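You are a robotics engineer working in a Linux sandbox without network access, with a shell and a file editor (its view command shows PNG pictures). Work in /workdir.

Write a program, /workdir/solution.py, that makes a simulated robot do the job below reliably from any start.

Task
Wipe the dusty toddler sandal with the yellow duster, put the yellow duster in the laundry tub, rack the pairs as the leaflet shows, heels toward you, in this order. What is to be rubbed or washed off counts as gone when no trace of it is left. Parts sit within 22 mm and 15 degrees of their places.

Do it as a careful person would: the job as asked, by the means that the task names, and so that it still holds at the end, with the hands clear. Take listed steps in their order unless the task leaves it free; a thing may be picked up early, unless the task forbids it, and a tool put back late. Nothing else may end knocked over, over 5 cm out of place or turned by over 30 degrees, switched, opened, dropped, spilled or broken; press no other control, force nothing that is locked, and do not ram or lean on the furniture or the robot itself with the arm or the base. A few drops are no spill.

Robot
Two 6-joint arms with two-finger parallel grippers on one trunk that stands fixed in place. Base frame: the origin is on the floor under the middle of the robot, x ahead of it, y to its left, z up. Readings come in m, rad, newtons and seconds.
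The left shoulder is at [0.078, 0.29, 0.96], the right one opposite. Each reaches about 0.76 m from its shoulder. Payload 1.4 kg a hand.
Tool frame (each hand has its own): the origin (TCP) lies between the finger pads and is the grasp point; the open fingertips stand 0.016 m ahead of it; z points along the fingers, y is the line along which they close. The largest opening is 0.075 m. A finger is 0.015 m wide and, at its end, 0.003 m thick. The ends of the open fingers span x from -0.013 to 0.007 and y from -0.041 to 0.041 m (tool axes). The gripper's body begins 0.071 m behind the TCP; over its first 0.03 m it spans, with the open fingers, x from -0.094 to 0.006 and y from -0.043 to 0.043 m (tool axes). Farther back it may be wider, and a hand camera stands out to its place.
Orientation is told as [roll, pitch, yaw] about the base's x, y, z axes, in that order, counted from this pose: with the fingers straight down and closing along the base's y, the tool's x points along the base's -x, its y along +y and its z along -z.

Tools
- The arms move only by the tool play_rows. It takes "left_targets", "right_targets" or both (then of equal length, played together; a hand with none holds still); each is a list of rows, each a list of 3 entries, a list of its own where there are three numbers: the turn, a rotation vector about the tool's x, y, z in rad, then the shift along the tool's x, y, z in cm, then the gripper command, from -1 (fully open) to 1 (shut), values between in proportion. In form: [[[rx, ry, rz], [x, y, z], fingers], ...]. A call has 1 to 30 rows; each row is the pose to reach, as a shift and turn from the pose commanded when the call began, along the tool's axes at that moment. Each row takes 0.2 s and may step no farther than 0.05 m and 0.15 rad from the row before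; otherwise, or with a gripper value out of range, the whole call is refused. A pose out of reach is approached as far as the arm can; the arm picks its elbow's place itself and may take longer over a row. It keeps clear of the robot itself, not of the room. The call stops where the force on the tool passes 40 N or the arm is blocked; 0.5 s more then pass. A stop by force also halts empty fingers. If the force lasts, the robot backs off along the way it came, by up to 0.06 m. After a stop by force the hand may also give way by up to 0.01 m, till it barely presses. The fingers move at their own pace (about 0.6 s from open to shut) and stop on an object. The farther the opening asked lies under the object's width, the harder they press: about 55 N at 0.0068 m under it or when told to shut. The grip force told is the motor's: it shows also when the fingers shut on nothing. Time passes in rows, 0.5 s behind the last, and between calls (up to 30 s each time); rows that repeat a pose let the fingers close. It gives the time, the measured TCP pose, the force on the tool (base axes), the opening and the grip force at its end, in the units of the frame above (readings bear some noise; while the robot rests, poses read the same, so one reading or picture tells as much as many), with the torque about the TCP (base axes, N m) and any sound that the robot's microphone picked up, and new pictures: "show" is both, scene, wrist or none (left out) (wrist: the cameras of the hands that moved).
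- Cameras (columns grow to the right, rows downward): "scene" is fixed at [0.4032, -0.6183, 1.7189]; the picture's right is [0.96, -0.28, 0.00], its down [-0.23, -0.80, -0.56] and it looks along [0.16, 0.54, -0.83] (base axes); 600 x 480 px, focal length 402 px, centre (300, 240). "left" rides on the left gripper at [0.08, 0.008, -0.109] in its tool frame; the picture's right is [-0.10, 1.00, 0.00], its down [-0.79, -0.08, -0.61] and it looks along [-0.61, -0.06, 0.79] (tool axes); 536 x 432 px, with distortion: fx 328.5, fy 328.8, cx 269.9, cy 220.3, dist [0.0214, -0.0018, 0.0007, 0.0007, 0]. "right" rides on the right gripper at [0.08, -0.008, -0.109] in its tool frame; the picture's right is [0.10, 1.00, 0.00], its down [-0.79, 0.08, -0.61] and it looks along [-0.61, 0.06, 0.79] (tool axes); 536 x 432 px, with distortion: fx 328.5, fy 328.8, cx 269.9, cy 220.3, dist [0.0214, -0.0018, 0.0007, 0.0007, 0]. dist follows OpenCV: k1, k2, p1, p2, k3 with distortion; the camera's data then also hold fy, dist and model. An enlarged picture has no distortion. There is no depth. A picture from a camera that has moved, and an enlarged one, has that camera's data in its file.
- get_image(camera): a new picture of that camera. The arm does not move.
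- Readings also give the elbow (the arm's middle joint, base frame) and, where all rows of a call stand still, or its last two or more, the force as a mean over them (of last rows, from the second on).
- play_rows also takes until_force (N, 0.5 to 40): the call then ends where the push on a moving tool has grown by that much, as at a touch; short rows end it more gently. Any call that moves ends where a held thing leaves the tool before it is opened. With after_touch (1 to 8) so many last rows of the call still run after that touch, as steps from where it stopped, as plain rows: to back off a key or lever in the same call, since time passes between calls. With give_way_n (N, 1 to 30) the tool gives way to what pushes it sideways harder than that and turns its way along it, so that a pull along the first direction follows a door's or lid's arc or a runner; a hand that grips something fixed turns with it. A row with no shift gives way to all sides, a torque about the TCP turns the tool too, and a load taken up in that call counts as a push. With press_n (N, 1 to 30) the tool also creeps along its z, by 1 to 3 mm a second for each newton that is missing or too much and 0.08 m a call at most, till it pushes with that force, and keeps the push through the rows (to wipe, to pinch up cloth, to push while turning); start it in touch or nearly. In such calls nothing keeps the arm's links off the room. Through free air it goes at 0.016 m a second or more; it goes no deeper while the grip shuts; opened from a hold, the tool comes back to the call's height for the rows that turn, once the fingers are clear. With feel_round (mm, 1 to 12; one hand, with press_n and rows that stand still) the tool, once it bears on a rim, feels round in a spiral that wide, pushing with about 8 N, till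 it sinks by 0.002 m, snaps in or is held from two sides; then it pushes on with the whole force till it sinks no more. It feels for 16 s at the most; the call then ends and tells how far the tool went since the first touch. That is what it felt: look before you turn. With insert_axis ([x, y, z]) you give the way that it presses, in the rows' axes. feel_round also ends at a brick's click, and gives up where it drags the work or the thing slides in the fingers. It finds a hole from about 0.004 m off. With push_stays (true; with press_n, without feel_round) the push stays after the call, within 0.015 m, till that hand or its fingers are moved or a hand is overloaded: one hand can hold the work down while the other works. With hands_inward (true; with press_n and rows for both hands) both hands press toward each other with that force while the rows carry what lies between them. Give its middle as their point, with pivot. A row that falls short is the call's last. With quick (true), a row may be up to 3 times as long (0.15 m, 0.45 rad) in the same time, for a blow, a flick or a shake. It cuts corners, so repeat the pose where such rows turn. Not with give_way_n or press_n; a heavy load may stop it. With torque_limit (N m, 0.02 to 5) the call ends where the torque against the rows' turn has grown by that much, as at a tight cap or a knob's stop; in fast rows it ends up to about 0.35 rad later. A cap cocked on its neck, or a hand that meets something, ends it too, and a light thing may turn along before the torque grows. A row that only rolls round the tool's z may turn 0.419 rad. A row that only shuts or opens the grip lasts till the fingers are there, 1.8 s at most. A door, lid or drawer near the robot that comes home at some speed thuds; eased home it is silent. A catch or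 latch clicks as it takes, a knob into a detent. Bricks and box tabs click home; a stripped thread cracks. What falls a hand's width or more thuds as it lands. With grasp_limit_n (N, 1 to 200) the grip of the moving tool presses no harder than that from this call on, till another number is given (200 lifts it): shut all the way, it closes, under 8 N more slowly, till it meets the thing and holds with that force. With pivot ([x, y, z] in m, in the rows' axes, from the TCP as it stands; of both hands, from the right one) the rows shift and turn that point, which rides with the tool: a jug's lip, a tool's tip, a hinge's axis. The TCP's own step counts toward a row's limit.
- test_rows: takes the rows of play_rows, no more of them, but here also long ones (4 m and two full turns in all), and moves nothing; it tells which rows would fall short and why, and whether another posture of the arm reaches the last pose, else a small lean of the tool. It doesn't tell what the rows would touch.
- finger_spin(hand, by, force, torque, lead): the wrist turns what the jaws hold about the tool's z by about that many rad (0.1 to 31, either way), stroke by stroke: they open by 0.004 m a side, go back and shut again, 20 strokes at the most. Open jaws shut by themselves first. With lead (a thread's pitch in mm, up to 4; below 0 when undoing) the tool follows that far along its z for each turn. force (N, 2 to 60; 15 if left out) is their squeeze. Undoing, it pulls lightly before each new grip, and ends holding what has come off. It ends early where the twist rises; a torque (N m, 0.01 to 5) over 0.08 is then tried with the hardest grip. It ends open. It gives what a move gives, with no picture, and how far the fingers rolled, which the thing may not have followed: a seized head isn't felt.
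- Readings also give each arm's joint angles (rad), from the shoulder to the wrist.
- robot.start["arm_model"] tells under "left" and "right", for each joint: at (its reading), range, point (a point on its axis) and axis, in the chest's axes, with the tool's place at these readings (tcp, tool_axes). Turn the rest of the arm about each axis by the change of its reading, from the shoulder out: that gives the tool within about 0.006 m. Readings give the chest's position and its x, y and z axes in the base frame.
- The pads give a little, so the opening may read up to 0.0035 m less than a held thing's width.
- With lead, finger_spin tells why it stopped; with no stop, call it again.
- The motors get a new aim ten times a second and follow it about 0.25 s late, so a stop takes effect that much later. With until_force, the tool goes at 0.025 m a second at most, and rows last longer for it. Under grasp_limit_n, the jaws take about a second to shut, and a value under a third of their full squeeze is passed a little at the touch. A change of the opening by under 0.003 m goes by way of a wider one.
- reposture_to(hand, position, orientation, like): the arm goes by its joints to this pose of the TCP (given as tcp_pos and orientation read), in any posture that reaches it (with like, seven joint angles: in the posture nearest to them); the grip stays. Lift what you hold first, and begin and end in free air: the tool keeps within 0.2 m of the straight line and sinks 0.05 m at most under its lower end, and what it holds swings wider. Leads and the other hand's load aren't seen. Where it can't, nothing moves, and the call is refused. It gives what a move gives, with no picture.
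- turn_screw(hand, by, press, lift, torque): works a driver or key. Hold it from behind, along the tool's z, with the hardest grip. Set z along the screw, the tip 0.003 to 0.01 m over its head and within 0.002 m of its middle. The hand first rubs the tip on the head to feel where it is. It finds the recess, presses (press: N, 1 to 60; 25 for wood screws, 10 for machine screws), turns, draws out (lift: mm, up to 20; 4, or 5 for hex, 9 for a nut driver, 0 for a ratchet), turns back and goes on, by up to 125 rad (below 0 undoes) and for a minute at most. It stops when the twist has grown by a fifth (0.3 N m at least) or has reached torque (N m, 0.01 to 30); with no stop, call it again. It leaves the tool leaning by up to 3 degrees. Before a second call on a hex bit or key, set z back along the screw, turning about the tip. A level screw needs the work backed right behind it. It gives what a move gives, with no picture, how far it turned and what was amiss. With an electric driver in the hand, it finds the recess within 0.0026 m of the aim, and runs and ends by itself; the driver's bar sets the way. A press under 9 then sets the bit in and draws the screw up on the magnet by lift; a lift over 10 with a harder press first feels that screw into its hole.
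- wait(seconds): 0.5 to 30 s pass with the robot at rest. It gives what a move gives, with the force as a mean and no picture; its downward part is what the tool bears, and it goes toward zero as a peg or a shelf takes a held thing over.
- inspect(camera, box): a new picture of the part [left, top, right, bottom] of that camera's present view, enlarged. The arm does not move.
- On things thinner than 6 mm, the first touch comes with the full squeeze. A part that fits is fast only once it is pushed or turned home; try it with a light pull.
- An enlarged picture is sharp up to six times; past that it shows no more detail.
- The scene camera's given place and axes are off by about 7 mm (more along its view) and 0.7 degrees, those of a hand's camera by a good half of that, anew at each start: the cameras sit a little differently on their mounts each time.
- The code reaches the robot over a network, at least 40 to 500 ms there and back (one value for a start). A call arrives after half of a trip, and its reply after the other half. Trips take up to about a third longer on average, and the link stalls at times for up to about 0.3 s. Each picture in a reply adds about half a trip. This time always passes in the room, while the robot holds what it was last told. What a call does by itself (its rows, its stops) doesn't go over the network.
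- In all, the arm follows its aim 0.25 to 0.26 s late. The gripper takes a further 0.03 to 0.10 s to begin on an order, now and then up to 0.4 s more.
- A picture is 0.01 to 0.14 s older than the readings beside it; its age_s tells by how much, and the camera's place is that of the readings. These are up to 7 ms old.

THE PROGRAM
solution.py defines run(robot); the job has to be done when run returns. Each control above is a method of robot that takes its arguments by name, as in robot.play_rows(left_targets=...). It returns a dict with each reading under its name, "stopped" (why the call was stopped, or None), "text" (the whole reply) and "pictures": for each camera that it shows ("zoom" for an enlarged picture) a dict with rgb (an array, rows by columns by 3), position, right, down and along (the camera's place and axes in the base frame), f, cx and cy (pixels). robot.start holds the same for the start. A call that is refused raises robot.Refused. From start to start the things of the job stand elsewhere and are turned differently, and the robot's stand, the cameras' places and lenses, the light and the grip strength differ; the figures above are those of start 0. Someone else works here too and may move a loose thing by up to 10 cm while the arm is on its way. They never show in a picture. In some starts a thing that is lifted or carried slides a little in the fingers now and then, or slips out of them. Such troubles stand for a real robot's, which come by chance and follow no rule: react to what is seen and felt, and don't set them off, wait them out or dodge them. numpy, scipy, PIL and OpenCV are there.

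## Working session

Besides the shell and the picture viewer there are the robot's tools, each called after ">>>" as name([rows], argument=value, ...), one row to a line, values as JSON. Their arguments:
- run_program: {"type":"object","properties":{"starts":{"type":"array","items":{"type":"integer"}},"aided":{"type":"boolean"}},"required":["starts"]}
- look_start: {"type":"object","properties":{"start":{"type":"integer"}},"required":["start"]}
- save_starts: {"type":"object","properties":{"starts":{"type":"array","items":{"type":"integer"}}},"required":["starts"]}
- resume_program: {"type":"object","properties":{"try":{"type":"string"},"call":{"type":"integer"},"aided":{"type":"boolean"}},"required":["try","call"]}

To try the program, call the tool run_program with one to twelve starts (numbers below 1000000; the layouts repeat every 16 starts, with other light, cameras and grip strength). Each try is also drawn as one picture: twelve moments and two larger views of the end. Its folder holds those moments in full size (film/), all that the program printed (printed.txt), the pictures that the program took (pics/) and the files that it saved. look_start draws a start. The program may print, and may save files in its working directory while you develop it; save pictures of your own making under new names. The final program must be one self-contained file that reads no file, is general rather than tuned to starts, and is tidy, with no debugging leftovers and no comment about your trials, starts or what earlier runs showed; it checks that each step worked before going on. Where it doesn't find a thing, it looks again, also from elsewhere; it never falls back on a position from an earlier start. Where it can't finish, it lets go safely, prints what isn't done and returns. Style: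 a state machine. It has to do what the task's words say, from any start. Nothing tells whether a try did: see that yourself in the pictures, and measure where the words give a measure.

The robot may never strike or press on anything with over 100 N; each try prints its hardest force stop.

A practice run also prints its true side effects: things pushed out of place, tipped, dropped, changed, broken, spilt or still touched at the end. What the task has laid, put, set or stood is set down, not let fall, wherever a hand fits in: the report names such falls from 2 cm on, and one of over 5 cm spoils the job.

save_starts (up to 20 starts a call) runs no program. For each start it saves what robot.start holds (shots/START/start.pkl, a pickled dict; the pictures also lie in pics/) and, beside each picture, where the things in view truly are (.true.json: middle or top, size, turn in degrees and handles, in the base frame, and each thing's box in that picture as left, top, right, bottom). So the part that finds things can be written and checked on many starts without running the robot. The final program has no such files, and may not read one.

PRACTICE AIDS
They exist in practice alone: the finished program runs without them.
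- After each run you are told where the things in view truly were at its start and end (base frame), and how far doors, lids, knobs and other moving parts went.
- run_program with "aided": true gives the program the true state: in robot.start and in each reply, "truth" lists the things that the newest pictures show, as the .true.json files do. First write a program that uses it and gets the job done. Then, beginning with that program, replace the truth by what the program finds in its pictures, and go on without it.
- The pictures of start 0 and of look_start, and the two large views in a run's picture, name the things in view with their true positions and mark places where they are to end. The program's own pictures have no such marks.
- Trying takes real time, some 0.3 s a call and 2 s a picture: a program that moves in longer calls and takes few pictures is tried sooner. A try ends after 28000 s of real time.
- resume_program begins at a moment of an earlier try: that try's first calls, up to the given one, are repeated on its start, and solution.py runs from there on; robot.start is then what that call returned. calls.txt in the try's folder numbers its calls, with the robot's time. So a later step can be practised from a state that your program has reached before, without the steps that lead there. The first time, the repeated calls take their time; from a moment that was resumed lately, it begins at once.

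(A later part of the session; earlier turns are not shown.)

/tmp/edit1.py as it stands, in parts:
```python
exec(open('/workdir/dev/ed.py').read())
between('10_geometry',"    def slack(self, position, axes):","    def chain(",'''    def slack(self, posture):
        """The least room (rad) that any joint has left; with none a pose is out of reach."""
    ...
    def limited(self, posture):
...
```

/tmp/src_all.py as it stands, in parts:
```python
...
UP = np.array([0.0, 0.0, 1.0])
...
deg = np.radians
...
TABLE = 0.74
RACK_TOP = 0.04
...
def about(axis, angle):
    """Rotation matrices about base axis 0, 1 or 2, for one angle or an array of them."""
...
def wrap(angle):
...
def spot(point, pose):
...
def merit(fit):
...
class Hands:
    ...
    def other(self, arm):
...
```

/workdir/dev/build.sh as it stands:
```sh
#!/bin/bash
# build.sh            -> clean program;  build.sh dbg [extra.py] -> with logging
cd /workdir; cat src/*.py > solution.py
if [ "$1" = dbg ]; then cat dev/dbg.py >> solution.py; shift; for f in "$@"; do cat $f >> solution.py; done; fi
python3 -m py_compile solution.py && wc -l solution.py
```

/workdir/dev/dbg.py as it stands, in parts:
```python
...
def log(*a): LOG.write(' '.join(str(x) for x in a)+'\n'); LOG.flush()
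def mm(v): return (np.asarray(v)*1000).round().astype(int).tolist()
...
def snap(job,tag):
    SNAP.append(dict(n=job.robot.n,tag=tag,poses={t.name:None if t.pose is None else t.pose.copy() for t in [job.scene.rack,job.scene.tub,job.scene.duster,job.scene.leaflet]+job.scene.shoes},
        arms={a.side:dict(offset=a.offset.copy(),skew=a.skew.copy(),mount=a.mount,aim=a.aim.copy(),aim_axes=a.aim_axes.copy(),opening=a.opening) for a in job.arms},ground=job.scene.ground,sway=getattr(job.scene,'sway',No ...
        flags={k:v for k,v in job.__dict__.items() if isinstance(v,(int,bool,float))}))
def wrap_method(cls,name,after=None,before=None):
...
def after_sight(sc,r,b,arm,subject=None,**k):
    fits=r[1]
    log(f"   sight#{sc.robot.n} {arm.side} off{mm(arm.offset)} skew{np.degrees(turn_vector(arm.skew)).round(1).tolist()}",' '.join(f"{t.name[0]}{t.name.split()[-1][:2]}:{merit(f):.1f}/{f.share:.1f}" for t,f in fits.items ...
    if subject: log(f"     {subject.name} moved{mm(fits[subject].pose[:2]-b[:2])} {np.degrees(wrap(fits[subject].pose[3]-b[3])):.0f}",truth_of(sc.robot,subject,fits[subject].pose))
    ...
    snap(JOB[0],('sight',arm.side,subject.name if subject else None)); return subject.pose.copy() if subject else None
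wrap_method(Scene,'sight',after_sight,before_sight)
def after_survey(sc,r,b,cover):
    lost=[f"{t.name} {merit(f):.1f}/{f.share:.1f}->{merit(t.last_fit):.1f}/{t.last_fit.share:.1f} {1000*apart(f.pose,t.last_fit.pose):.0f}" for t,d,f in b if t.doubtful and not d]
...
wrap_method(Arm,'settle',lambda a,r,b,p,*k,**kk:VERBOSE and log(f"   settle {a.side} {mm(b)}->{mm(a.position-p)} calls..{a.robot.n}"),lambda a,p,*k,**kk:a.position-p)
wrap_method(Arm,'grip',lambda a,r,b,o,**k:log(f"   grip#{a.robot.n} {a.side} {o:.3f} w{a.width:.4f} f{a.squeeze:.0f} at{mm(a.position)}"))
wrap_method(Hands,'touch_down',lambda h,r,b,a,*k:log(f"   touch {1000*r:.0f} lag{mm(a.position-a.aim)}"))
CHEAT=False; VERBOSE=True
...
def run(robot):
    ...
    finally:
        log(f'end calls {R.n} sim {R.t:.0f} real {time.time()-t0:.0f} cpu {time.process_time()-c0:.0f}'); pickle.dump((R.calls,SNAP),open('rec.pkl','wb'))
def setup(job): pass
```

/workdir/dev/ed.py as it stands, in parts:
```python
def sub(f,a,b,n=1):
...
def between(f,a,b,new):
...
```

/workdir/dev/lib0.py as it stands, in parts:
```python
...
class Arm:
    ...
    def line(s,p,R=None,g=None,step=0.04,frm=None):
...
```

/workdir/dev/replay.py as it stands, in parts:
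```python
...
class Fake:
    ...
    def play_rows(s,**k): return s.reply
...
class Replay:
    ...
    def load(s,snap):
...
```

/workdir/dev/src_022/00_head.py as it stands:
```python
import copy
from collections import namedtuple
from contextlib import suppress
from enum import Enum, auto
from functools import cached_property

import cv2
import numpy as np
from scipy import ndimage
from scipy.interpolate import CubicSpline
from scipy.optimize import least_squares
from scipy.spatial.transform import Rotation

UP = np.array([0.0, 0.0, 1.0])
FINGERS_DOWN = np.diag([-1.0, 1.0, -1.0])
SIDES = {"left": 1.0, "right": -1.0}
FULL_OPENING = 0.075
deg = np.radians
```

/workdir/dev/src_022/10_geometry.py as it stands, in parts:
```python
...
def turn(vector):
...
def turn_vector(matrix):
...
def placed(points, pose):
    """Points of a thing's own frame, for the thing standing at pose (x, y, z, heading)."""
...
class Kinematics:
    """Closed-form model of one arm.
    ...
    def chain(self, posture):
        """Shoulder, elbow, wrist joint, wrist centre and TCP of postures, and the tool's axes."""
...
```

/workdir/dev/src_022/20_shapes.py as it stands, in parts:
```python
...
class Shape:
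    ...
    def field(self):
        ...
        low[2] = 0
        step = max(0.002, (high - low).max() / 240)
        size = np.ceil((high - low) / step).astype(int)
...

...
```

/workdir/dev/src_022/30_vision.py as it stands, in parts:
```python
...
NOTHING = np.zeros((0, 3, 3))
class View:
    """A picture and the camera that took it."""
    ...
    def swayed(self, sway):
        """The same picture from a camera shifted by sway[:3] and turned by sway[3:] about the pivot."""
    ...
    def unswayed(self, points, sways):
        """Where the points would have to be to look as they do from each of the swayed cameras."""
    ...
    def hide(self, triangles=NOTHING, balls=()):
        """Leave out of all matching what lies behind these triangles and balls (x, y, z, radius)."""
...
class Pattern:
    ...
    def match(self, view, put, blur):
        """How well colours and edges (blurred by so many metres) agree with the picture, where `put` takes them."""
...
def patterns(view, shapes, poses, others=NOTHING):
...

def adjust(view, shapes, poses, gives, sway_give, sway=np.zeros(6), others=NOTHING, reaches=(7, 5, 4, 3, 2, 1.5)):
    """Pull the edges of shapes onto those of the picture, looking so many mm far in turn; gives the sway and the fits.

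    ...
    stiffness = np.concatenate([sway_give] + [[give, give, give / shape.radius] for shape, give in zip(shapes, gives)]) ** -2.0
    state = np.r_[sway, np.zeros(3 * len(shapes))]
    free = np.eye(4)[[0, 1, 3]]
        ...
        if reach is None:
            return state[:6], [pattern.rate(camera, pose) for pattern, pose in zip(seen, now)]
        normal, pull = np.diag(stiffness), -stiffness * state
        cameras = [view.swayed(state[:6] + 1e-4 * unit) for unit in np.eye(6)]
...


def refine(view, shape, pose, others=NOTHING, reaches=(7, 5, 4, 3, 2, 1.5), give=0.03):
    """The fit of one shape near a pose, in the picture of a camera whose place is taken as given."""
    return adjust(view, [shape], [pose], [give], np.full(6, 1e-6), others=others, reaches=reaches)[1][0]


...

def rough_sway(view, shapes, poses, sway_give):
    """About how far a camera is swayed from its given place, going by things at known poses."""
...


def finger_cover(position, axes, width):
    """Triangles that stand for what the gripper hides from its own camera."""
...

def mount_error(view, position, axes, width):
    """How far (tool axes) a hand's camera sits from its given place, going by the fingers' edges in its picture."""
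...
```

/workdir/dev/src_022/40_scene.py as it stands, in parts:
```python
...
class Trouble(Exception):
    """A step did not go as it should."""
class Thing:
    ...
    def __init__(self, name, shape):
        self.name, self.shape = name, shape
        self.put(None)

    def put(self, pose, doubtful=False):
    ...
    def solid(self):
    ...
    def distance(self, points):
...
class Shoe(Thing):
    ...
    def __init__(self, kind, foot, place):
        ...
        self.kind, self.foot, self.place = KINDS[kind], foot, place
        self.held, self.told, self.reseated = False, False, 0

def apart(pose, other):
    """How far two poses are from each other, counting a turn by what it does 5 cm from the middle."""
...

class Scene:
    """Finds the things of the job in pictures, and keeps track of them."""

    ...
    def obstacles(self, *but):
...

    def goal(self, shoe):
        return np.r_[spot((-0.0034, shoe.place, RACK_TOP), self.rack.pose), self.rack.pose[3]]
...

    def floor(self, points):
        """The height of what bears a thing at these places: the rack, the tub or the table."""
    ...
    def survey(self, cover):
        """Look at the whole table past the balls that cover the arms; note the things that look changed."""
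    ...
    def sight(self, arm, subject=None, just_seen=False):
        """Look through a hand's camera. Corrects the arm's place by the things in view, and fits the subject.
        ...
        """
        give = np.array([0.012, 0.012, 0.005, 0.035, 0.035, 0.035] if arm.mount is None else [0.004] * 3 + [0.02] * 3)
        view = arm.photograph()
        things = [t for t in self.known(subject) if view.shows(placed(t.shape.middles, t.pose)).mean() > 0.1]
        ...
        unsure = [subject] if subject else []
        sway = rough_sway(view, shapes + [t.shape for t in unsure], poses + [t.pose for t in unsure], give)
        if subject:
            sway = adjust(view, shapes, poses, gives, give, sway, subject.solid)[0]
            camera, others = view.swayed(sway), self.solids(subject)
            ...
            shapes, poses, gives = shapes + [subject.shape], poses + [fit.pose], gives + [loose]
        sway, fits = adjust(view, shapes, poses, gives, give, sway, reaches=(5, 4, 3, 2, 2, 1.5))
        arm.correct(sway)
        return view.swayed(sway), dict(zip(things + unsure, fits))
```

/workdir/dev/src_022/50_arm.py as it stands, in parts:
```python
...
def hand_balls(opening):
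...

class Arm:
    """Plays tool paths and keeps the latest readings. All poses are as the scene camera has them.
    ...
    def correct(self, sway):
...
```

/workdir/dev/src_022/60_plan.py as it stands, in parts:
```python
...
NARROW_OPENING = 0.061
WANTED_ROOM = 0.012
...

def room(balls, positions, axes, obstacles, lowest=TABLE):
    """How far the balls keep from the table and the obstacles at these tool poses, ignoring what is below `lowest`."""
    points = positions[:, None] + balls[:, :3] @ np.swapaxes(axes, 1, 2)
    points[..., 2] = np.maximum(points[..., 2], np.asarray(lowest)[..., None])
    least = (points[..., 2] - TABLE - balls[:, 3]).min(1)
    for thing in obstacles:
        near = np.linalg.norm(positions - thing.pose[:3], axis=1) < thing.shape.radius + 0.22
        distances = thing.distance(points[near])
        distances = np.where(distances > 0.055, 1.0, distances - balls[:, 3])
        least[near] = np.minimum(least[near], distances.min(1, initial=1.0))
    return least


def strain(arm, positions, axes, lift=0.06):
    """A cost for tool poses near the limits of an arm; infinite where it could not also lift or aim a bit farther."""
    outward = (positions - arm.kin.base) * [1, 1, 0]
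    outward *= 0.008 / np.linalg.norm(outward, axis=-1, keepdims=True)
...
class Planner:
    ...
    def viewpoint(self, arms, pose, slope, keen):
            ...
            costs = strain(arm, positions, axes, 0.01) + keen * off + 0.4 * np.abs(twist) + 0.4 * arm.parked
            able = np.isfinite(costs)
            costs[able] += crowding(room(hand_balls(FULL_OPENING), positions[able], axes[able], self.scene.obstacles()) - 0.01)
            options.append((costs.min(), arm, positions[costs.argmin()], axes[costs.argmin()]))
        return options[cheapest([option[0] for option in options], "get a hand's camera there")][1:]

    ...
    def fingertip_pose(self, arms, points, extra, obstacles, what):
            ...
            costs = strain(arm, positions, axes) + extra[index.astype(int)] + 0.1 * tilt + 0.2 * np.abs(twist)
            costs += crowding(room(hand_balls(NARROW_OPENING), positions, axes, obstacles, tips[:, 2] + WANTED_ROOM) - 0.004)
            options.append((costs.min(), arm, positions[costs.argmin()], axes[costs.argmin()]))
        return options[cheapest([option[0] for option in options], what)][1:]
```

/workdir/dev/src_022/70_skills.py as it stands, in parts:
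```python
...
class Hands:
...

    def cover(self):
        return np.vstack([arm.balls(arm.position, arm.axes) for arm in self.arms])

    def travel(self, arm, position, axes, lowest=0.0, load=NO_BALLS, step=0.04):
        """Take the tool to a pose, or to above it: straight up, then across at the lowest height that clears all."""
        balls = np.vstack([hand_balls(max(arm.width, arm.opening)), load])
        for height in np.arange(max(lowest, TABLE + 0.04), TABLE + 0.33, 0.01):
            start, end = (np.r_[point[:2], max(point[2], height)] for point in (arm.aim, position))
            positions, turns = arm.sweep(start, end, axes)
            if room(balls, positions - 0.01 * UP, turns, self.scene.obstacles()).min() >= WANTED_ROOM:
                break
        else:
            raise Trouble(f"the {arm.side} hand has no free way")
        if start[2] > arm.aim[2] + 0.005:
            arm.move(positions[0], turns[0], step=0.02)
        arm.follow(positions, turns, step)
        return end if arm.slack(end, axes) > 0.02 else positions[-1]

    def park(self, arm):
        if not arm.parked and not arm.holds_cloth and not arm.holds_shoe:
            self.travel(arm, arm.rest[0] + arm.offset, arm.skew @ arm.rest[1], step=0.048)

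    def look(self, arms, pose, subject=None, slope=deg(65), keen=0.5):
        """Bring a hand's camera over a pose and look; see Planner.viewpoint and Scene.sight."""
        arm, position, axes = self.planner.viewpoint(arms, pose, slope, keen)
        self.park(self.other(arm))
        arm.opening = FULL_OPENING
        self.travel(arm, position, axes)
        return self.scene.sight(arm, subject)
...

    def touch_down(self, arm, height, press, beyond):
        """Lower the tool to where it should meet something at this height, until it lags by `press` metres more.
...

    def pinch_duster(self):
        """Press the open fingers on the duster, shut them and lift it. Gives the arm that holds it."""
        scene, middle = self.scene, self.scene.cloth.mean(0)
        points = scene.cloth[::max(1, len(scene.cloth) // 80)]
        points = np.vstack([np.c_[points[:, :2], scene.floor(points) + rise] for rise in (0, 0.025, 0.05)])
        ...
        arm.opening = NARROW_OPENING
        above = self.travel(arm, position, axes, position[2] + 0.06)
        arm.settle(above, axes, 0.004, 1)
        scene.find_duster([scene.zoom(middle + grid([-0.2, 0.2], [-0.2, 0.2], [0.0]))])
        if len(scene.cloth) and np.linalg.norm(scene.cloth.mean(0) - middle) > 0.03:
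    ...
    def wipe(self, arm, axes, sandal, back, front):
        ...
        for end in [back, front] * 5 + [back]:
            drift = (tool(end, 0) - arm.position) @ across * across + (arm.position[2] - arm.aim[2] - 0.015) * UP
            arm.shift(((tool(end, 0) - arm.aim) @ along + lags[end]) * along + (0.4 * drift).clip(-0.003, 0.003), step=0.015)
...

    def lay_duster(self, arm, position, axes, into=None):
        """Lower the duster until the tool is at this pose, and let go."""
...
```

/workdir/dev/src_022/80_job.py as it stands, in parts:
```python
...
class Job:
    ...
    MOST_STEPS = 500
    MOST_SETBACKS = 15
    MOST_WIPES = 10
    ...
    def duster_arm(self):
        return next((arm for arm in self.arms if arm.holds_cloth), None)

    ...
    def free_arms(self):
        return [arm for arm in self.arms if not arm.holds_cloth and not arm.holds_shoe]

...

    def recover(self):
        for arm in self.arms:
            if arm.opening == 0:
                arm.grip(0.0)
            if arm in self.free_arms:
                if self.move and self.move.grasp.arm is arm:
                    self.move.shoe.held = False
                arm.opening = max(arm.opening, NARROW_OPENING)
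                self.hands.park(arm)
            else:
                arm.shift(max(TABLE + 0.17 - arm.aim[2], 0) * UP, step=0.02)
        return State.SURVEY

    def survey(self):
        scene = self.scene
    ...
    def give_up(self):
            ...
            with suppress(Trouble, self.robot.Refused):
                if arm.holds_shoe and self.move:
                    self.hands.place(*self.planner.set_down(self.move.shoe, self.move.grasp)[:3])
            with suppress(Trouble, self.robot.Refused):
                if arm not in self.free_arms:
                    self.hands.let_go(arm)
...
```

```bash
cd /workdir; sed -i "s/'10_geometry'/'10_geometry.py'/" /tmp/edit1.py; python3 /tmp/edit1.py; cat > /tmp/edit2.py <<'EOF'
exec(open('/workdir/dev/ed.py').read())
between('50_arm.py',"class Arm:",None,'''# By how much each joint's order has to lead it to overcome its friction (rad).
FRICTION = np.array([0.0035, 0.013, 0.005, 0.004, 0.0045, 0.0045])

# How large an arm's faults may be: each joint against its reading, the arm's place, the camera's shift and turn.
FAULTS = np.array([0.012, 0.006, 0.006, 0.055, 0.03, 0.03] + [0.012, 0.012, 0.006] + [0.003] * 3 + [0.007] * 3)


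class Arm:
    """Plays tool paths and keeps the latest readings. Poses are as the scene camera has them, postures as read.

    The `faults` lead from the one to the other. They are learnt from the hand's pictures; `doubt` is their covariance.
    """

    def __init__(self, robot, side):
        self.robot, self.side = robot, side
        self.kin = Kinematics(robot.start["arm_model"][side], np.array(robot.start["chest position"]))
        self.faults, self.doubt, self.mount = np.zeros(len(FAULTS)), np.diag(FAULTS ** 2), None
        self.read(robot.start)
        self.wanted, self.ordered, self.opening = self.now, self.now, self.width
        self.rest = np.array([SIDES[side] * 1.15, 1.5, 1.6, 1.45, 0.0, 0.0])

    def read(self, reply):
        axes = Rotation.from_euler("xyz", reply[self.side + "_orientation"]).as_matrix() @ FINGERS_DOWN
        self.now = self.kin.posture(np.array(reply[self.side + "_tcp_pos"]), axes)
        self.width = reply[self.side + "_gripper_width"]
        self.pictures = reply.get("pictures")

    def pose(self, posture):
        position, axes = self.kin.pose(posture + self.faults[:6])
        return position + self.faults[6:9], axes

    def posture(self, position, axes):
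        return self.kin.posture(position - self.faults[6:9], axes) - self.faults[:6]

    def slack(self, position, axes):
        return self.kin.slack(self.posture(position, axes))

    @property
    def position(self):
        return self.pose(self.now)[0]

    @property
    def axes(self):
        return self.pose(self.now)[1]

    @property
    def aim(self):
        return self.pose(self.wanted)[0]

    @property
    def lag(self):
        """How far the tool stands above its aim."""
        return self.position[2] - self.aim[2]

    @property
    def parked(self):
        return np.abs(self.now - self.rest).max() < 0.1

    @property
    def holds_shoe(self):
        return self.opening == 0 and 0.025 < self.width < 0.06

    @property
    def holds_cloth(self):
        return self.opening == 0 and 0.0006 < self.width <= 0.025

    @property
    def influence(self):
        """How each of the faults (columns) sways the hand's camera."""
        positions, axes = self.pose(self.now + 1e-4 * np.eye(6))
        joints = np.c_[positions - self.position, turn_vector(axes @ self.axes.T)].T / 1e-4
        return np.c_[joints, np.eye(6, 3), np.kron(np.eye(2), self.axes)]

    @property
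    def spread(self):
        """The covariance of the sway that the hand's camera may have."""
        return self.influence @ self.doubt @ self.influence.T + np.diag([0.001] * 3 + [0.006] * 3) ** 2

    def learn(self, sway, spread):
        """A picture has shown the camera to be swayed by this much, with this covariance left."""
        gain = self.doubt @ self.influence.T @ np.linalg.inv(self.spread)
        self.doubt = self.doubt - gain @ (self.spread - spread) @ gain.T + np.diag(np.minimum(0.12 * FAULTS, 0.002)) ** 2
        self.faults = self.faults + gain @ sway

    def photograph(self):
        """A picture of this hand's camera, taken with open fingers, as a view from where the hand is taken to be."""
        self.stand(show="wrist")
        view = View(self.pictures[self.side])
        view.pivot, axes = self.kin.pose(self.now)
        view = view.swayed(np.r_[self.position - view.pivot, turn_vector(self.axes @ axes.T)])
        if self.mount is None:
            self.mount = mount_error(view, self.position, self.axes, self.width)
        view.eye, view.pivot = view.eye + self.axes @ self.mount, self.position
        view.hide(finger_cover(self.position, self.axes, self.width))
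        return view.swayed(self.influence[:, 9:] @ self.faults[9:])

    def balls(self, posture):
        """Balls that cover the whole arm in a posture."""
        joints, axes = self.kin.chain(posture + self.faults[:6])
        links = np.linspace(joints[:3], joints[1:4], 7).reshape(-1, 3)
        hand = hand_balls(self.width)
        centres = np.vstack([links, joints[-1] + hand[:, :3] @ axes.T]) + self.faults[6:9]
        return np.c_[centres, np.r_[np.full(len(links), 0.06), hand[:, 3] + 0.02]]

    def follow(self, postures, step=0.04):
        """Pass through closely spaced postures in rows of about `step` metres, each joint's order leading it."""
        wanted = np.vstack([self.wanted, self.kin.limited(postures)])
        orders = [self.ordered]
        for before, after in zip(wanted, wanted[1:]):
            orders.append(after + np.clip(orders[-1] - before + 6 * (after - before), -FRICTION, FRICTION))
        positions, axes = self.kin.pose(np.array(orders))
        turns = turn_vector(axes[1:] @ np.swapaxes(axes[:-1], 1, 2))
        legs = np.maximum(np.linalg.norm(np.diff(positions, axis=0), axis=1) / step,
                          np.linalg.norm(turns, axis=1) / min(0.14, 5 * step))
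        marks = np.r_[0, np.cumsum(legs + 1e-9)]
        rows = make_interp_spline(marks, orders, k=1)(np.linspace(0, marks[-1], int(marks[-1]) + 2)[1:])
        for first in range(0, len(rows), 30):
            self.play(rows[first:first + 30])
        self.wanted = wanted[-1]

    def play(self, orders, **options):
        (start, start_axes), (positions, axes) = self.kin.pose(self.ordered), self.kin.pose(orders)
        fingers = float(np.clip(1 - 2 * self.opening / FULL_OPENING, -1, 1))
        turns, shifts = turn_vector(start_axes.T @ axes), 100 * (positions - start) @ start_axes
        rows = [[by.tolist(), shift.tolist(), fingers] for by, shift in zip(turns, shifts)]
        reply = self.robot.play_rows(**{self.side + "_targets": rows}, **options)
        self.read(reply)
        self.ordered = orders[-1]
        if reply["stopped"] or "out of reach" in reply["text"]:
            self.wanted = self.ordered = self.now
            raise Trouble(f"the {self.side} hand was stopped: {reply['stopped'] or 'out of reach'}")

    def stand(self, rows=1, **options):
        self.play(np.tile(self.ordered, (rows, 1)), **options)

    def grip(self, opening):
        self.opening = opening
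        self.stand(3)

    def move(self, position, step, axes=None):
        """Move the aim in a straight line."""
        start, start_axes = self.pose(self.wanted)
        twist = np.zeros(3) if axes is None else turn_vector(axes @ start_axes.T)
        parts = np.linspace(0, 1, 21)[1:, None]
        self.follow(self.posture(start + parts * (position - start), turn(parts * twist) @ start_axes), step)

    def shift(self, by, step):
        self.move(self.aim + by, step)

    def settle(self, position, axes, within=0.003, tries=2):
        """Make up for what the soft joints still lag, in free air. Gives what is left of the way."""
        for _ in range(tries):
            twist = turn_vector(axes @ self.axes.T)
            if np.linalg.norm(position - self.position) < within and np.linalg.norm(twist) < 12 * within:
                break
            self.follow(self.wanted + np.linspace(0, 0.8, 5)[1:, None] * (self.posture(position, axes) - self.now), 0.008)
        return position - self.position


''')
sub('00_head.py',"from scipy.interpolate import CubicSpline\nfrom scipy.optimize import least_squares\n","from scipy.interpolate import CubicSpline, make_interp_spline\nfrom scipy.linalg import block_diag\n")
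# vision
between('30_vision.py',"def adjust(","    state = np.r_[sway",'''def adjust(view, shapes, poses, gives, spread, sway=np.zeros(6), others=NOTHING, reaches=(7, 5, 4, 3, 2, 1.5)):
    """Pull the edges of shapes onto those of the picture, looking so many mm far in turn.

    Each shape's outline may shift by about its entry in `gives`, and the camera may sway with the covariance `spread`.
    Gives the sway, the covariance that is left to it, and the fits.
    """
    spreads = [np.diag([give, give, give / shape.radius]) ** 2 for shape, give in zip(shapes, gives)]
    normal = stiffness = np.linalg.inv(block_diag(spread, *spreads))
''')
sub('30_vision.py',"            return state[:6], [pattern.rate","            return state[:6], np.linalg.inv(normal)[:6, :6], [pattern.rate")
sub('30_vision.py',"np.diag(stiffness), -stiffness * state","stiffness.copy(), -stiffness @ state")
sub('30_vision.py',"np.full(6, 1e-6), others=others, reaches=reaches)[1][0]","1e-12 * np.eye(6), others=others)[2][0]")
sub('30_vision.py',"def refine(view, shape, pose, others=NOTHING, reaches=(7, 5, 4, 3, 2, 1.5), give=0.03):","def refine(view, shape, pose, others=NOTHING, give=0.03):")
between('30_vision.py',"def rough_sway(","def finger_cover",'''def rough_sway(view, shapes, poses, spread):
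    """About how far a camera is swayed from its given place, going by things at known poses."""
    random, root = np.random.default_rng(0), np.linalg.cholesky(spread)
    seen = [(pattern, pose) for pattern, pose in zip(patterns(view, shapes, poses), poses) if pattern.usable]
    draws = np.vstack([np.zeros(6), 1.4 * random.normal(size=(2000, 6))])
    for blur, scatter in ((0.006, 0.35), (0.004, 0.15), (0.0025, 0.0)):
        scores, sways = -0.01 * (draws ** 2).sum(1), draws @ root.T
        for pattern, pose in seen:
            colour, edges = pattern.match(view, lambda points: view.unswayed(placed(points, pose), sways), blur)
            scores += (colour / pattern.areas.sum() + 2 * edges) * min(1, pattern.lengths.sum() / 500)
        best = draws[np.argsort(-scores)[:20]]
        draws = np.vstack([best, np.repeat(best, 30, 0) + scatter * random.normal(size=(600, 6))])
    return root @ best[0]


''')
sub('40_scene.py','''        give = np.array([0.012, 0.012, 0.005, 0.035, 0.035, 0.035] if arm.mount is None else [0.004] * 3 + [0.02] * 3)
        view = arm.photograph()''','''        view = arm.photograph()''')
sub('40_scene.py',"poses + [t.pose for t in unsure], give)","poses + [t.pose for t in unsure], arm.spread)")
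sub('40_scene.py',"adjust(view, shapes, poses, gives, give, sway, subject.solid)","adjust(view, shapes, poses, gives, arm.spread, sway, subject.solid)")
sub('40_scene.py','''        sway, fits = adjust(view, shapes, poses, gives, give, sway, reaches=(5, 4, 3, 2, 2, 1.5))
        arm.correct(sway)''','''        sway, spread, fits = adjust(view, shapes, poses, gives, arm.spread, sway, reaches=(5, 4, 3, 2, 2, 1.5))
        arm.learn(sway, spread)''')
sub('20_shapes.py',"step = max(0.002, (high - low).max() / 240)","step = max(0.002, np.prod(high - low) ** (1 / 3) / 85)")
EOF
python3 /tmp/edit2.py; grep -n "offset\|skew\|aim_axes\|\.balls(\|\.sweep\|\.follow(\|\.move(\|\.shift(\|\.settle(\|squeeze\|least_squares\|\.rest" src/[4678]*.py | cut -c1-170
```

```text
src/70_skills.py:17:        return np.vstack([arm.balls(arm.position, arm.axes) for arm in self.arms])
src/70_skills.py:24:            positions, turns = arm.sweep(start, end, axes)
src/70_skills.py:30:            arm.move(positions[0], turns[0], step=0.02)
src/70_skills.py:31:        arm.follow(positions, turns, step)
src/70_skills.py:36:            self.travel(arm, arm.rest[0] + arm.offset, arm.skew @ arm.rest[1], step=0.048)
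src/70_skills.py:58:        arm.shift((height - press - arm.position[2]) * UP, step=0.006)
src/70_skills.py:60:            arm.shift(-0.6 * press * UP, step=0.005)
src/70_skills.py:69:        arm.settle(above, axes, 0.003, 1)
src/70_skills.py:76:        arm.settle(above, axes)
src/70_skills.py:77:        arm.shift(position + 0.008 * UP - above, step=0.012)
src/70_skills.py:78:        if np.linalg.norm(arm.position - position - 0.008 * UP) > 0.022 or arm.settle(position, axes, 0.003, 2) > 0.009:
src/70_skills.py:91:        arm.settle(above, axes)
src/70_skills.py:92:        arm.shift(position + 0.02 * UP - above, step=0.015)
src/70_skills.py:95:        arm.settle(position + 0.02 * UP, axes, 0.003, 1)
src/70_skills.py:104:        arm.shift((shoe.solid[..., 2].max() + 0.03 - position[2]) * UP, step=0.015)
src/70_skills.py:116:        arm.settle(above, axes, 0.004, 1)
src/70_skills.py:120:        arm.shift(position + 0.03 * UP - above, step=0.015)
src/70_skills.py:121:        arm.settle(position + 0.03 * UP, axes, 0.004, 1)
src/70_skills.py:125:        arm.shift(0.07 * UP, step=0.015)
src/70_skills.py:137:        arm.follow(np.array([tool(-0.12, 0.045), start]), np.array([axes, axes]), step=0.025)
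src/70_skills.py:138:        arm.settle(start, axes, 0.003, 2)
src/70_skills.py:144:            arm.shift(((tool(end, 0) - arm.aim) @ along + lags[end]) * along + (0.4 * drift).clip(-0.003, 0.003), step=0.015)
src/70_skills.py:150:        arm.move(arm.position + 0.03 * UP, step=0.015)
src/70_skills.py:151:        arm.move(tool(-0.08, 0.2), step=0.025)
src/70_skills.py:162:            balls = np.vstack([arm.balls(positions[number], axes[number]), np.r_[positions[number] - 0.07 * UP, 0.07]])
src/70_skills.py:174:        giver.settle(meeting - giving @ FINGERTIP, giving, 0.004, 1)
src/70_skills.py:178:        taker.settle(position - 0.09 * taking[:, 2], taking, 0.004, 1)
src/70_skills.py:179:        taker.shift(0.09 * taking[:, 2], step=0.02)
src/70_skills.py:180:        taker.settle(position, taking, 0.004, 1)
src/70_skills.py:184:            taker.shift(-0.1 * taking[:, 2], step=0.02)
src/70_skills.py:187:        giver.shift(-0.1 * giving[:, 2], step=0.025)
src/70_skills.py:194:        arm.move(position + 0.06 * UP, axes, step=0.015)
src/70_skills.py:195:        arm.settle(position + 0.06 * UP, axes, 0.005, 1)
src/70_skills.py:196:        arm.shift(-0.06 * UP, step=0.008)
src/70_skills.py:198:        arm.move(position + 0.1 * UP - 0.03 * axes[:, 2] * [1, 1, 0], step=0.02)
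src/70_skills.py:204:            arm.shift(-0.012 * UP, step=0.006)
src/70_skills.py:206:        arm.shift(0.08 * UP, step=0.015)
src/80_job.py:98:                arm.shift(max(TABLE + 0.17 - arm.aim[2], 0) * UP, step=0.02)
```

```bash
cd /workdir; cat > /tmp/edit3.py <<'EOF'
exec(open('/workdir/dev/ed.py').read())
between('50_arm.py',"    @property\n    def holds_shoe","    @property\n    def influence",'''    @property
    def holds(self):
        """The thing that the fingers were shut on, as long as they still feel it."""
        return self.load if self.width > 0.0006 else None

''')
sub('50_arm.py',"        self.wanted, self.ordered, self.opening = self.now, self.now, self.width\n","        self.wanted, self.ordered = self.now, self.now\n        self.opening, self.load = self.width, None\n")
sub('50_arm.py','''    def grip(self, opening):
        self.opening = opening
        self.stand(3)
''','''    def grip(self, thing):
        self.opening, self.load = 0.0, thing
        self.stand(3)

    def release(self, opening):
        self.opening, self.load = min(opening, FULL_OPENING), None
        self.stand(3)
''')
between('70_skills.py',"    def cover(self):","    def look(self",'''    def cover(self):
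        return np.vstack([arm.balls(arm.now) for arm in self.arms])

    def travel(self, arm, position, axes, lowest=0.0, load=NO_BALLS, step=0.04):
        """Take the tool to a pose, or to above it: straight up, then across at the lowest height that clears all.

        Gives the place that it was taken to.
        """
        balls = np.vstack([hand_balls(max(arm.width, arm.opening)), load])
        for height in np.arange(max(lowest, TABLE + 0.04), TABLE + 0.33, 0.01):
            ends = [arm.posture(np.r_[point[:2], max(point[2], height)], turned)
                    for point, turned in (arm.pose(arm.wanted), (position, axes))]
            postures = arm.kin.limited(np.linspace(*ends, 41))
            positions, turns = arm.pose(postures)
            if room(balls, positions - 0.008 * UP, turns, self.scene.obstacles()).min() >= WANTED_ROOM:
                break
        else:
            raise Trouble(f"the {arm.side} hand has no free way")
        if height > arm.aim[2] + 0.005:
            arm.move(positions[0], 0.02, turns[0])
        arm.follow(postures, step)
        return positions[-1]

    def park(self, arm):
        if not arm.parked and not arm.holds:
            self.travel(arm, *arm.pose(arm.rest), step=0.045)

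''')
between('70_skills.py',"    def touch_down(","    def pinch_duster",'''    def touch_down(self, arm, height, press):
        """Lower the tool until it is held up by `press` metres, or is well below the height where that should happen.

        Gives its lag in free air.
        """
        free = arm.lag
        while arm.lag < free + press and arm.position[2] > height - 0.012:
            arm.shift(-0.008 * UP, 0.005)
        return free

    def pick(self, shoe, grasp):
        arm = grasp.arm
        position, axes = tool_poses(shoe, grasp, shoe.pose)
        spare = room(hand_balls(NARROW_OPENING), position[None], axes[None], self.scene.obstacles(shoe), shoe.pose[2] + 0.03)
        arm.opening = NARROW_OPENING + np.clip(spare[0] - 0.007, 0, FULL_OPENING - NARROW_OPENING)
        self.travel(arm, position, axes, shoe.solid[..., 2].max() + 0.025)
        fit, shoe.doubtful = self.scene.sight(arm, shoe, just_seen=True)[1][shoe], True
        if merit(fit) < 1.1 or apart(fit.pose, shoe.pose) > 0.012:
            raise Trouble(f"the {shoe.name} has moved")
        shoe.pose = fit.pose
        position, axes = tool_poses(shoe, grasp, shoe.pose)
        above = np.r_[position[:2], arm.position[2]]
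        arm.move(above, 0.01, axes)
        arm.settle(above, axes)
        arm.shift(position + 0.006 * UP - above, 0.012)
        if arm.position[2] > position[2] + 0.024 or np.linalg.norm(arm.settle(position, axes)) > 0.011:
            raise Trouble(f"the fingers did not get round the {shoe.name}")
        opening = arm.opening
        arm.grip(shoe)
        if not 0.034 < arm.width < 0.056:
            arm.release(opening)
            raise Trouble(f"the fingers did not close on the heel of the {shoe.name}")
        shoe.put(None)
        shoe.held = True

    def place(self, shoe, grasp, target):
        """Carry a held shoe to a pose and set it down. If it comes down early on the rack, try clear of the rail."""
        arm, on_rack = grasp.arm, target[2] > TABLE
        position, axes = tool_poses(shoe, grasp, target)
        outline = (placed(shoe.shape.points[::2], target) - position) @ axes
        above = self.travel(arm, position, axes, position[2] + 0.03, np.c_[outline, np.zeros(len(outline))], 0.03)
        arm.settle(above, axes)
        arm.shift(position + 0.024 * UP - above, 0.015)
        if arm.position[2] > position[2] + 0.045 and on_rack:
            raise Trouble(f"the {shoe.name} met something on its way down")
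        arm.settle(np.r_[position[:2], arm.position[2]], axes, tries=1)
        free = self.touch_down(arm, position[2], 0.008)
        if arm.position[2] > position[2] + 0.009 and on_rack:
            arm.shift((arm.lag - free + 0.012) * UP, 0.008)
            arm.shift(-0.008 * about(2, target[3])[:, 0], 0.005)
            free = self.touch_down(arm, position[2], 0.008)
        if not arm.holds:
            raise Trouble(f"the {shoe.name} has left the fingers")
        arm.shift(max(arm.lag - free - 0.006, 0) * UP, 0.005)
        arm.release(max(NARROW_OPENING, arm.width + 0.016))
        shoe.put(target, doubtful=True)
        shoe.held = False
        arm.shift((shoe.solid[..., 2].max() + 0.03 - position[2]) * UP, 0.015)

''')
sub('70_skills.py','''        arm.settle(above, axes, 0.004, 1)
        scene.find_duster''','''        scene.find_duster''')
sub('70_skills.py','''        arm.shift(position + 0.03 * UP - above, step=0.015)
        arm.settle(position + 0.03 * UP, axes, 0.004, 1)
        self.touch_down(arm, position[2], 0.014, 0.012)
        arm.grip(0.0)
        scene.duster.pose = None
        arm.shift(0.07 * UP, step=0.015)
        if not arm.holds_cloth:''','''        arm.move(position + 0.025 * UP, 0.015)
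        arm.settle(position + 0.025 * UP, axes, 0.004, 1)
        self.touch_down(arm, position[2], 0.01)
        arm.grip(scene.duster)
        scene.duster.pose = None
        arm.shift(0.08 * UP, 0.015)
        if not arm.holds:''')
sub('70_skills.py',"        above = self.travel(arm, position, axes, position[2] + 0.06)","        self.travel(arm, position, axes, position[2] + 0.06)")
sub('70_skills.py','''        arm.follow(np.array([tool(-0.12, 0.045), start]), np.array([axes, axes]), step=0.025)
        arm.settle(start, axes, 0.003, 2)
        self.touch_down(arm, tool(0, 0.02)[2], 0.008, 0.008)''','''        arm.move(tool(-0.12, 0.045), 0.025)
        arm.move(start, 0.025)
        arm.settle(start, axes)
        free = self.touch_down(arm, tool(0, 0.022)[2], 0.008)''')
sub('70_skills.py',"(arm.position[2] - arm.aim[2] - 0.015) * UP","(arm.lag - free - 0.015) * UP")
sub('70_skills.py',"clip(-0.003, 0.003), step=0.015)","clip(-0.003, 0.003), 0.015)")
sub('70_skills.py','''        arm.move(arm.position + 0.03 * UP, step=0.015)
        arm.move(tool(-0.08, 0.2), step=0.025)''','''        arm.move(arm.position + 0.03 * UP, 0.015)
        arm.move(tool(-0.08, 0.2), 0.025)''')
sub('70_skills.py',"arm.balls(positions[number], axes[number])","arm.balls(arm.posture(positions[number], axes[number]))")
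between('70_skills.py',"        taker.shift(0.09 * taking","    def lay_duster",'''        taker.shift(0.09 * taking[:, 2], 0.02)
        taker.settle(position, taking, 0.004, 1)
        taker.grip(self.scene.duster)
        if not taker.holds:
            taker.release(FULL_OPENING)
            taker.shift(-0.1 * taking[:, 2], 0.02)
            raise Trouble("the other hand did not get hold of the duster")
        giver.release(0.05)
        giver.shift(-0.1 * giving[:, 2], 0.025)

''')
between('70_skills.py',"        arm.move(position + 0.06 * UP, axes, step",None,'''        arm.move(position + 0.06 * UP, 0.015, axes)
        arm.settle(position + 0.06 * UP, axes, 0.005, 1)
        arm.shift(-0.06 * UP, 0.008)
        arm.release(NARROW_OPENING)
        arm.move(position + 0.1 * UP - 0.03 * axes[:, 2] * [1, 1, 0], 0.02)

    def let_go(self, arm):
        """Lower what a hand holds until it rests on whatever is below, and leave it there."""
        self.touch_down(arm, self.scene.floor(arm.position[None])[0] + 0.03, 0.012)
        arm.release(max(NARROW_OPENING, arm.width + 0.016))
        arm.shift(0.08 * UP, 0.015)


''')
sub('80_job.py',"if arm.holds_cloth), None)","if arm.holds is self.scene.duster), None)")
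sub('80_job.py',"if not arm.holds_cloth and not arm.holds_shoe]","if not arm.holds]")
between('80_job.py',"    def recover(self):","    def survey(self):",'''    def recover(self):
        for arm in self.arms:
            if arm.load:
                arm.grip(arm.load)
                arm.load.held = bool(arm.holds)
            if arm.holds:
                arm.shift(max(TABLE + 0.17 - arm.aim[2], 0) * UP, 0.02)
            else:
                arm.opening, arm.load = max(arm.opening, NARROW_OPENING), None
                self.hands.park(arm)
        return State.SURVEY

''')
sub('80_job.py',"if arm.holds_shoe and self.move:","if self.move and arm.holds is self.move.shoe:")
sub('80_job.py',"                if arm not in self.free_arms:","                if arm.holds:")
sub('80_job.py',"MOST_SETBACKS = 15","MOST_SETBACKS = 25")
sub('40_scene.py',"        self.name, self.shape = name, shape\n","        self.name, self.shape, self.held = name, shape, False\n")
sub('40_scene.py',"self.held, self.told, self.reseated = False, False, 0","self.told, self.reseated = False, 0")
between('40_scene.py',"    def goal(self, shoe):","    def floor(",'''    def goal(self, shoe, back=0.005):
        """A shoe's pose in the leaflet, taken back a little to keep its toe off the rack's rail."""
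        return np.r_[spot((-0.0034 - back, shoe.place, RACK_TOP), self.rack.pose), self.rack.pose[3]]

    def near_goal(self, shoe):
        return shoe.pose is not None and close(shoe.pose, self.goal(shoe, 0.0), 0.018, deg(12))

    def racked(self, shoe):
        """Whether a shoe stands well at its place, or well enough once it has been set right twice."""
        return self.near_goal(shoe) and (shoe.reseated >= 2 or close(shoe.pose, self.goal(shoe, 0.006), 0.01, deg(7)))

''')
sub('40_scene.py','''class Scene:
''','''def close(pose, other, shift, twist):
    return np.linalg.norm(pose[:3] - other[:3]) < shift and abs(wrap(pose[3] - other[3])) < twist


class Scene:
''')
# memory
between('60_plan.py',"def room(","def strain(",'''def room(balls, positions, axes, obstacles, lowest=TABLE):
    """How far the balls keep from the table and the obstacles at these tool poses, ignoring what is below `lowest`."""
    least, lowest = np.zeros(len(positions)), np.broadcast_to(lowest, len(positions))
    for part in np.array_split(np.arange(len(positions)), len(positions) // 2000 + 1):
        points = positions[part, None] + balls[:, :3] @ np.swapaxes(axes[part], 1, 2)
        points[..., 2] = np.maximum(points[..., 2], lowest[part, None])
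        least[part] = (points[..., 2] - TABLE - balls[:, 3]).min(1)
        for thing in obstacles:
            near = np.linalg.norm(positions[part] - thing.pose[:3], axis=1) < thing.shape.radius + 0.22
            distances = thing.distance(points[near])
            distances = np.where(distances > 0.055, 1.0, distances - balls[:, 3])
            least[part[near]] = np.minimum(least[part[near]], distances.min(1, initial=1.0))
    return least


''')
sub('60_plan.py','''            costs += crowding(room(hand_balls(NARROW_OPENING), positions, axes, obstacles, tips[:, 2] + WANTED_ROOM) - 0.004)
''','''            able = np.isfinite(costs)
            spare = room(hand_balls(NARROW_OPENING), positions[able], axes[able], obstacles, tips[able, 2] + WANTED_ROOM)
            costs[able] += crowding(spare - 0.004)
''')
sub('70_skills.py',"len(scene.cloth) // 80","len(scene.cloth) // 50")
EOF
python3 /tmp/edit3.py; python3 - <<'EOF'
s=open('/workdir/dev/dbg.py').read()
s=s.replace("dict(offset=a.offset.copy(),skew=a.skew.copy(),mount=a.mount,aim=a.aim.copy(),aim_axes=a.aim_axes.copy(),opening=a.opening)","dict(faults=a.faults.copy(),doubt=a.doubt.copy(),mount=a.mount,wanted=a.wanted.copy(),ordered=a.ordered.copy(),opening=a.opening)")
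s=s.replace("off{mm(arm.offset)} skew{np.degrees(turn_vector(arm.skew)).round(1).tolist()}\"","q{mm(arm.faults[[0,3,4,5]])} w{mm(arm.faults[6:9])} inn{mm(arm.inn)}\"")
s=s.replace("wrap_method(Scene,'sight',after_sight,before_sight)","wrap_method(Scene,'sight',after_sight,before_sight)\nwrap_method(Arm,'learn',lambda a,r,b,sway,sp:setattr(a,'inn',sway))")
s=s.replace("wrap_method(Arm,'grip',lambda a,r,b,o,**k:log(f\"   grip#{a.robot.n} {a.side} {o:.3f} w{a.width:.4f} f{a.squeeze:.0f} at{mm(a.position)}\"))","wrap_method(Arm,'grip',lambda a,r,b,o:log(f\"   grip#{a.robot.n} {a.side} {o.name} w{a.width:.4f} at{mm(a.position)}\"))\nwrap_method(Arm,'release',lambda a,r,b,o:log(f\"   release#{a.robot.n} {a.side} w{b[0]:.4f} at{mm(b[1])} moved{mm(a.position-b[1])}\"),lambda a,o:(a.width,a.position))")
s=s.replace("lambda h,r,b,a,*k:log(f\"   touch {1000*r:.0f} lag{mm(a.position-a.aim)}\")","lambda h,r,b,a,z,*k:log(f\"   touch {1000*(a.position[2]-z):.0f} free{1000*r:.0f} lag{mm(a.position-a.aim)} calls..{a.robot.n}\")")
s=s.replace("cpu {time.process_time()-c0:.0f}'","cpu {time.process_time()-c0:.0f} rss {__import__(\"resource\").getrusage(0).ru_maxrss//1024}'")
open('/workdir/dev/dbg.py','w').write(s)
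EOF
dev/build.sh dbg; grep -n "holds_\|aim_axes" src/*.py; sed -n '/def fingertip_pose/,/^$/p' src/60_plan.py
```

```text
1837 solution.py
    def fingertip_pose(self, arms, points, extra, obstacles, what):
        """The best arm and tool pose that bring the fingertips down on one of the points, each with an extra cost."""
        index, twist, tilt = grid(np.arange(len(points)), deg(span(90, 10)), deg(np.arange(10, 66, 5))).T
        tips, options = points[index.astype(int)], []
        for arm in arms:
            outward = tips - arm.kin.base
            axes = attitude(np.arctan2(outward[:, 1], outward[:, 0]) + twist, tilt)
            positions = tips - axes @ FINGERTIP
            costs = strain(arm, positions, axes) + extra[index.astype(int)] + 0.1 * tilt + 0.2 * np.abs(twist)
            able = np.isfinite(costs)
            spare = room(hand_balls(NARROW_OPENING), positions[able], axes[able], obstacles, tips[able, 2] + WANTED_ROOM)
            costs[able] += crowding(spare - 0.004)
            options.append((costs.min(), arm, positions[costs.argmin()], axes[costs.argmin()]))
        return options[cheapest([option[0] for option in options], what)][1:]
```

```bash
cd /workdir; cat dev/x_skipduster.py; dev/build.sh dbg dev/x_skipduster.py
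```

```text
def setup(job):
    job.clean_looks=2; job.stowed=True
    job.note_duster=lambda: None
1840 solution.py
```

>>> run_program(starts=[30,18], aided=true)

```text
start 30: the program ran to its end; ended at 678 s after 379 calls; force stops 0; side effects: none; picture: runs/024_start30/film.png
truly, at the start (base frame, m): yellow duster middle [0.682, 0.399, 0.751]; dusty toddler sandal middle [0.472, 0.073, 0.763], turned -84.0 degrees; tub top [0.673, -0.444, 0.744], turned -95.0 degrees; toddler clog middle [0.469, 0.179, 0.765], turned -75.0 degrees; toddler clog middle [0.541, 0.473, 0.765], turned -63.0 degrees; toddler sandal middle [0.487, -0.162, 0.763], turned -88.0 degrees; toddler trainer middle [0.455, -0.293, 0.775], turned -100.0 degrees; toddler trainer middle [0.492, 0.295, 0.775], turned -109.0 degrees; toddler slip-on middle [0.482, -0.424, 0.767], turned -138.0 degrees; toddler slip-on middle [0.481, -0.071, 0.767], turned 90.0 degrees; toddler shoe rack middle [0.671, 0.0, 0.771], turned -90.0 degrees
truly, at the end (base frame, m): yellow duster middle [0.682, 0.399, 0.751]; dusty toddler sandal middle [0.666, 0.106, 0.803], turned -88.0 degrees; tub top [0.673, -0.444, 0.744], turned -95.0 degrees; toddler clog middle [0.665, 0.255, 0.805], turned -89.0 degrees; toddler clog middle [0.669, 0.181, 0.805], turned -90.0 degrees; toddler sandal middle [0.664, 0.037, 0.803], turned -88.0 degrees; toddler trainer middle [0.666, -0.039, 0.815], turned -90.0 degrees; toddler trainer middle [0.665, -0.102, 0.815], turned -90.0 degrees; toddler slip-on middle [0.666, -0.186, 0.807], turned -90.0 degrees; toddler slip-on middle [0.666, -0.249, 0.807], turned -91.0 degrees
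PLACE: the left hand was stopped: stopped in row 7 (left hand): the held thing left the tool; the commanded pose is now the measured one
Done.

start 18: the program ran to its end; ended at 628 s after 385 calls; force stops 0; side effects: none; picture: runs/024_start18/film.png
truly, at the start (base frame, m): yellow duster middle [0.732, 0.449, 0.751]; dusty toddler sandal middle [0.525, 0.122, 0.763], turned -79.0 degrees; tub top [0.784, -0.41, 0.744], turned -99.0 degrees; toddler clog middle [0.524, 0.219, 0.765], turned -89.0 degrees; toddler clog middle [0.528, 0.456, 0.765], turned 26.0 degrees; toddler sandal middle [0.543, -0.097, 0.763], turned -86.0 degrees; toddler trainer middle [0.533, -0.205, 0.775], turned -77.0 degrees; toddler trainer middle [0.534, 0.301, 0.775], turned -100.0 degrees; toddler slip-on middle [0.511, -0.378, 0.767], turned -68.0 degrees; toddler slip-on middle [0.522, -0.001, 0.767], turned 78.0 degrees
truly, at the end (base frame, m): yellow duster middle [0.732, 0.449, 0.751]; dusty toddler sandal middle [0.717, 0.156, 0.803], turned -88.0 degrees; tub top [0.784, -0.41, 0.744], turned -99.0 degrees; toddler clog middle [0.714, 0.304, 0.805], turned -89.0 degrees; toddler clog middle [0.718, 0.236, 0.805], turned -90.0 degrees; toddler sandal middle [0.715, 0.089, 0.803], turned -89.0 degrees; toddler trainer middle [0.716, 0.008, 0.815], turned -93.0 degrees; toddler trainer middle [0.714, -0.056, 0.815], turned -85.0 degrees; toddler slip-on middle [0.719, -0.138, 0.807], turned -94.0 degrees; toddler slip-on middle [0.72, -0.206, 0.807], turned -92.0 degrees
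Done.
```

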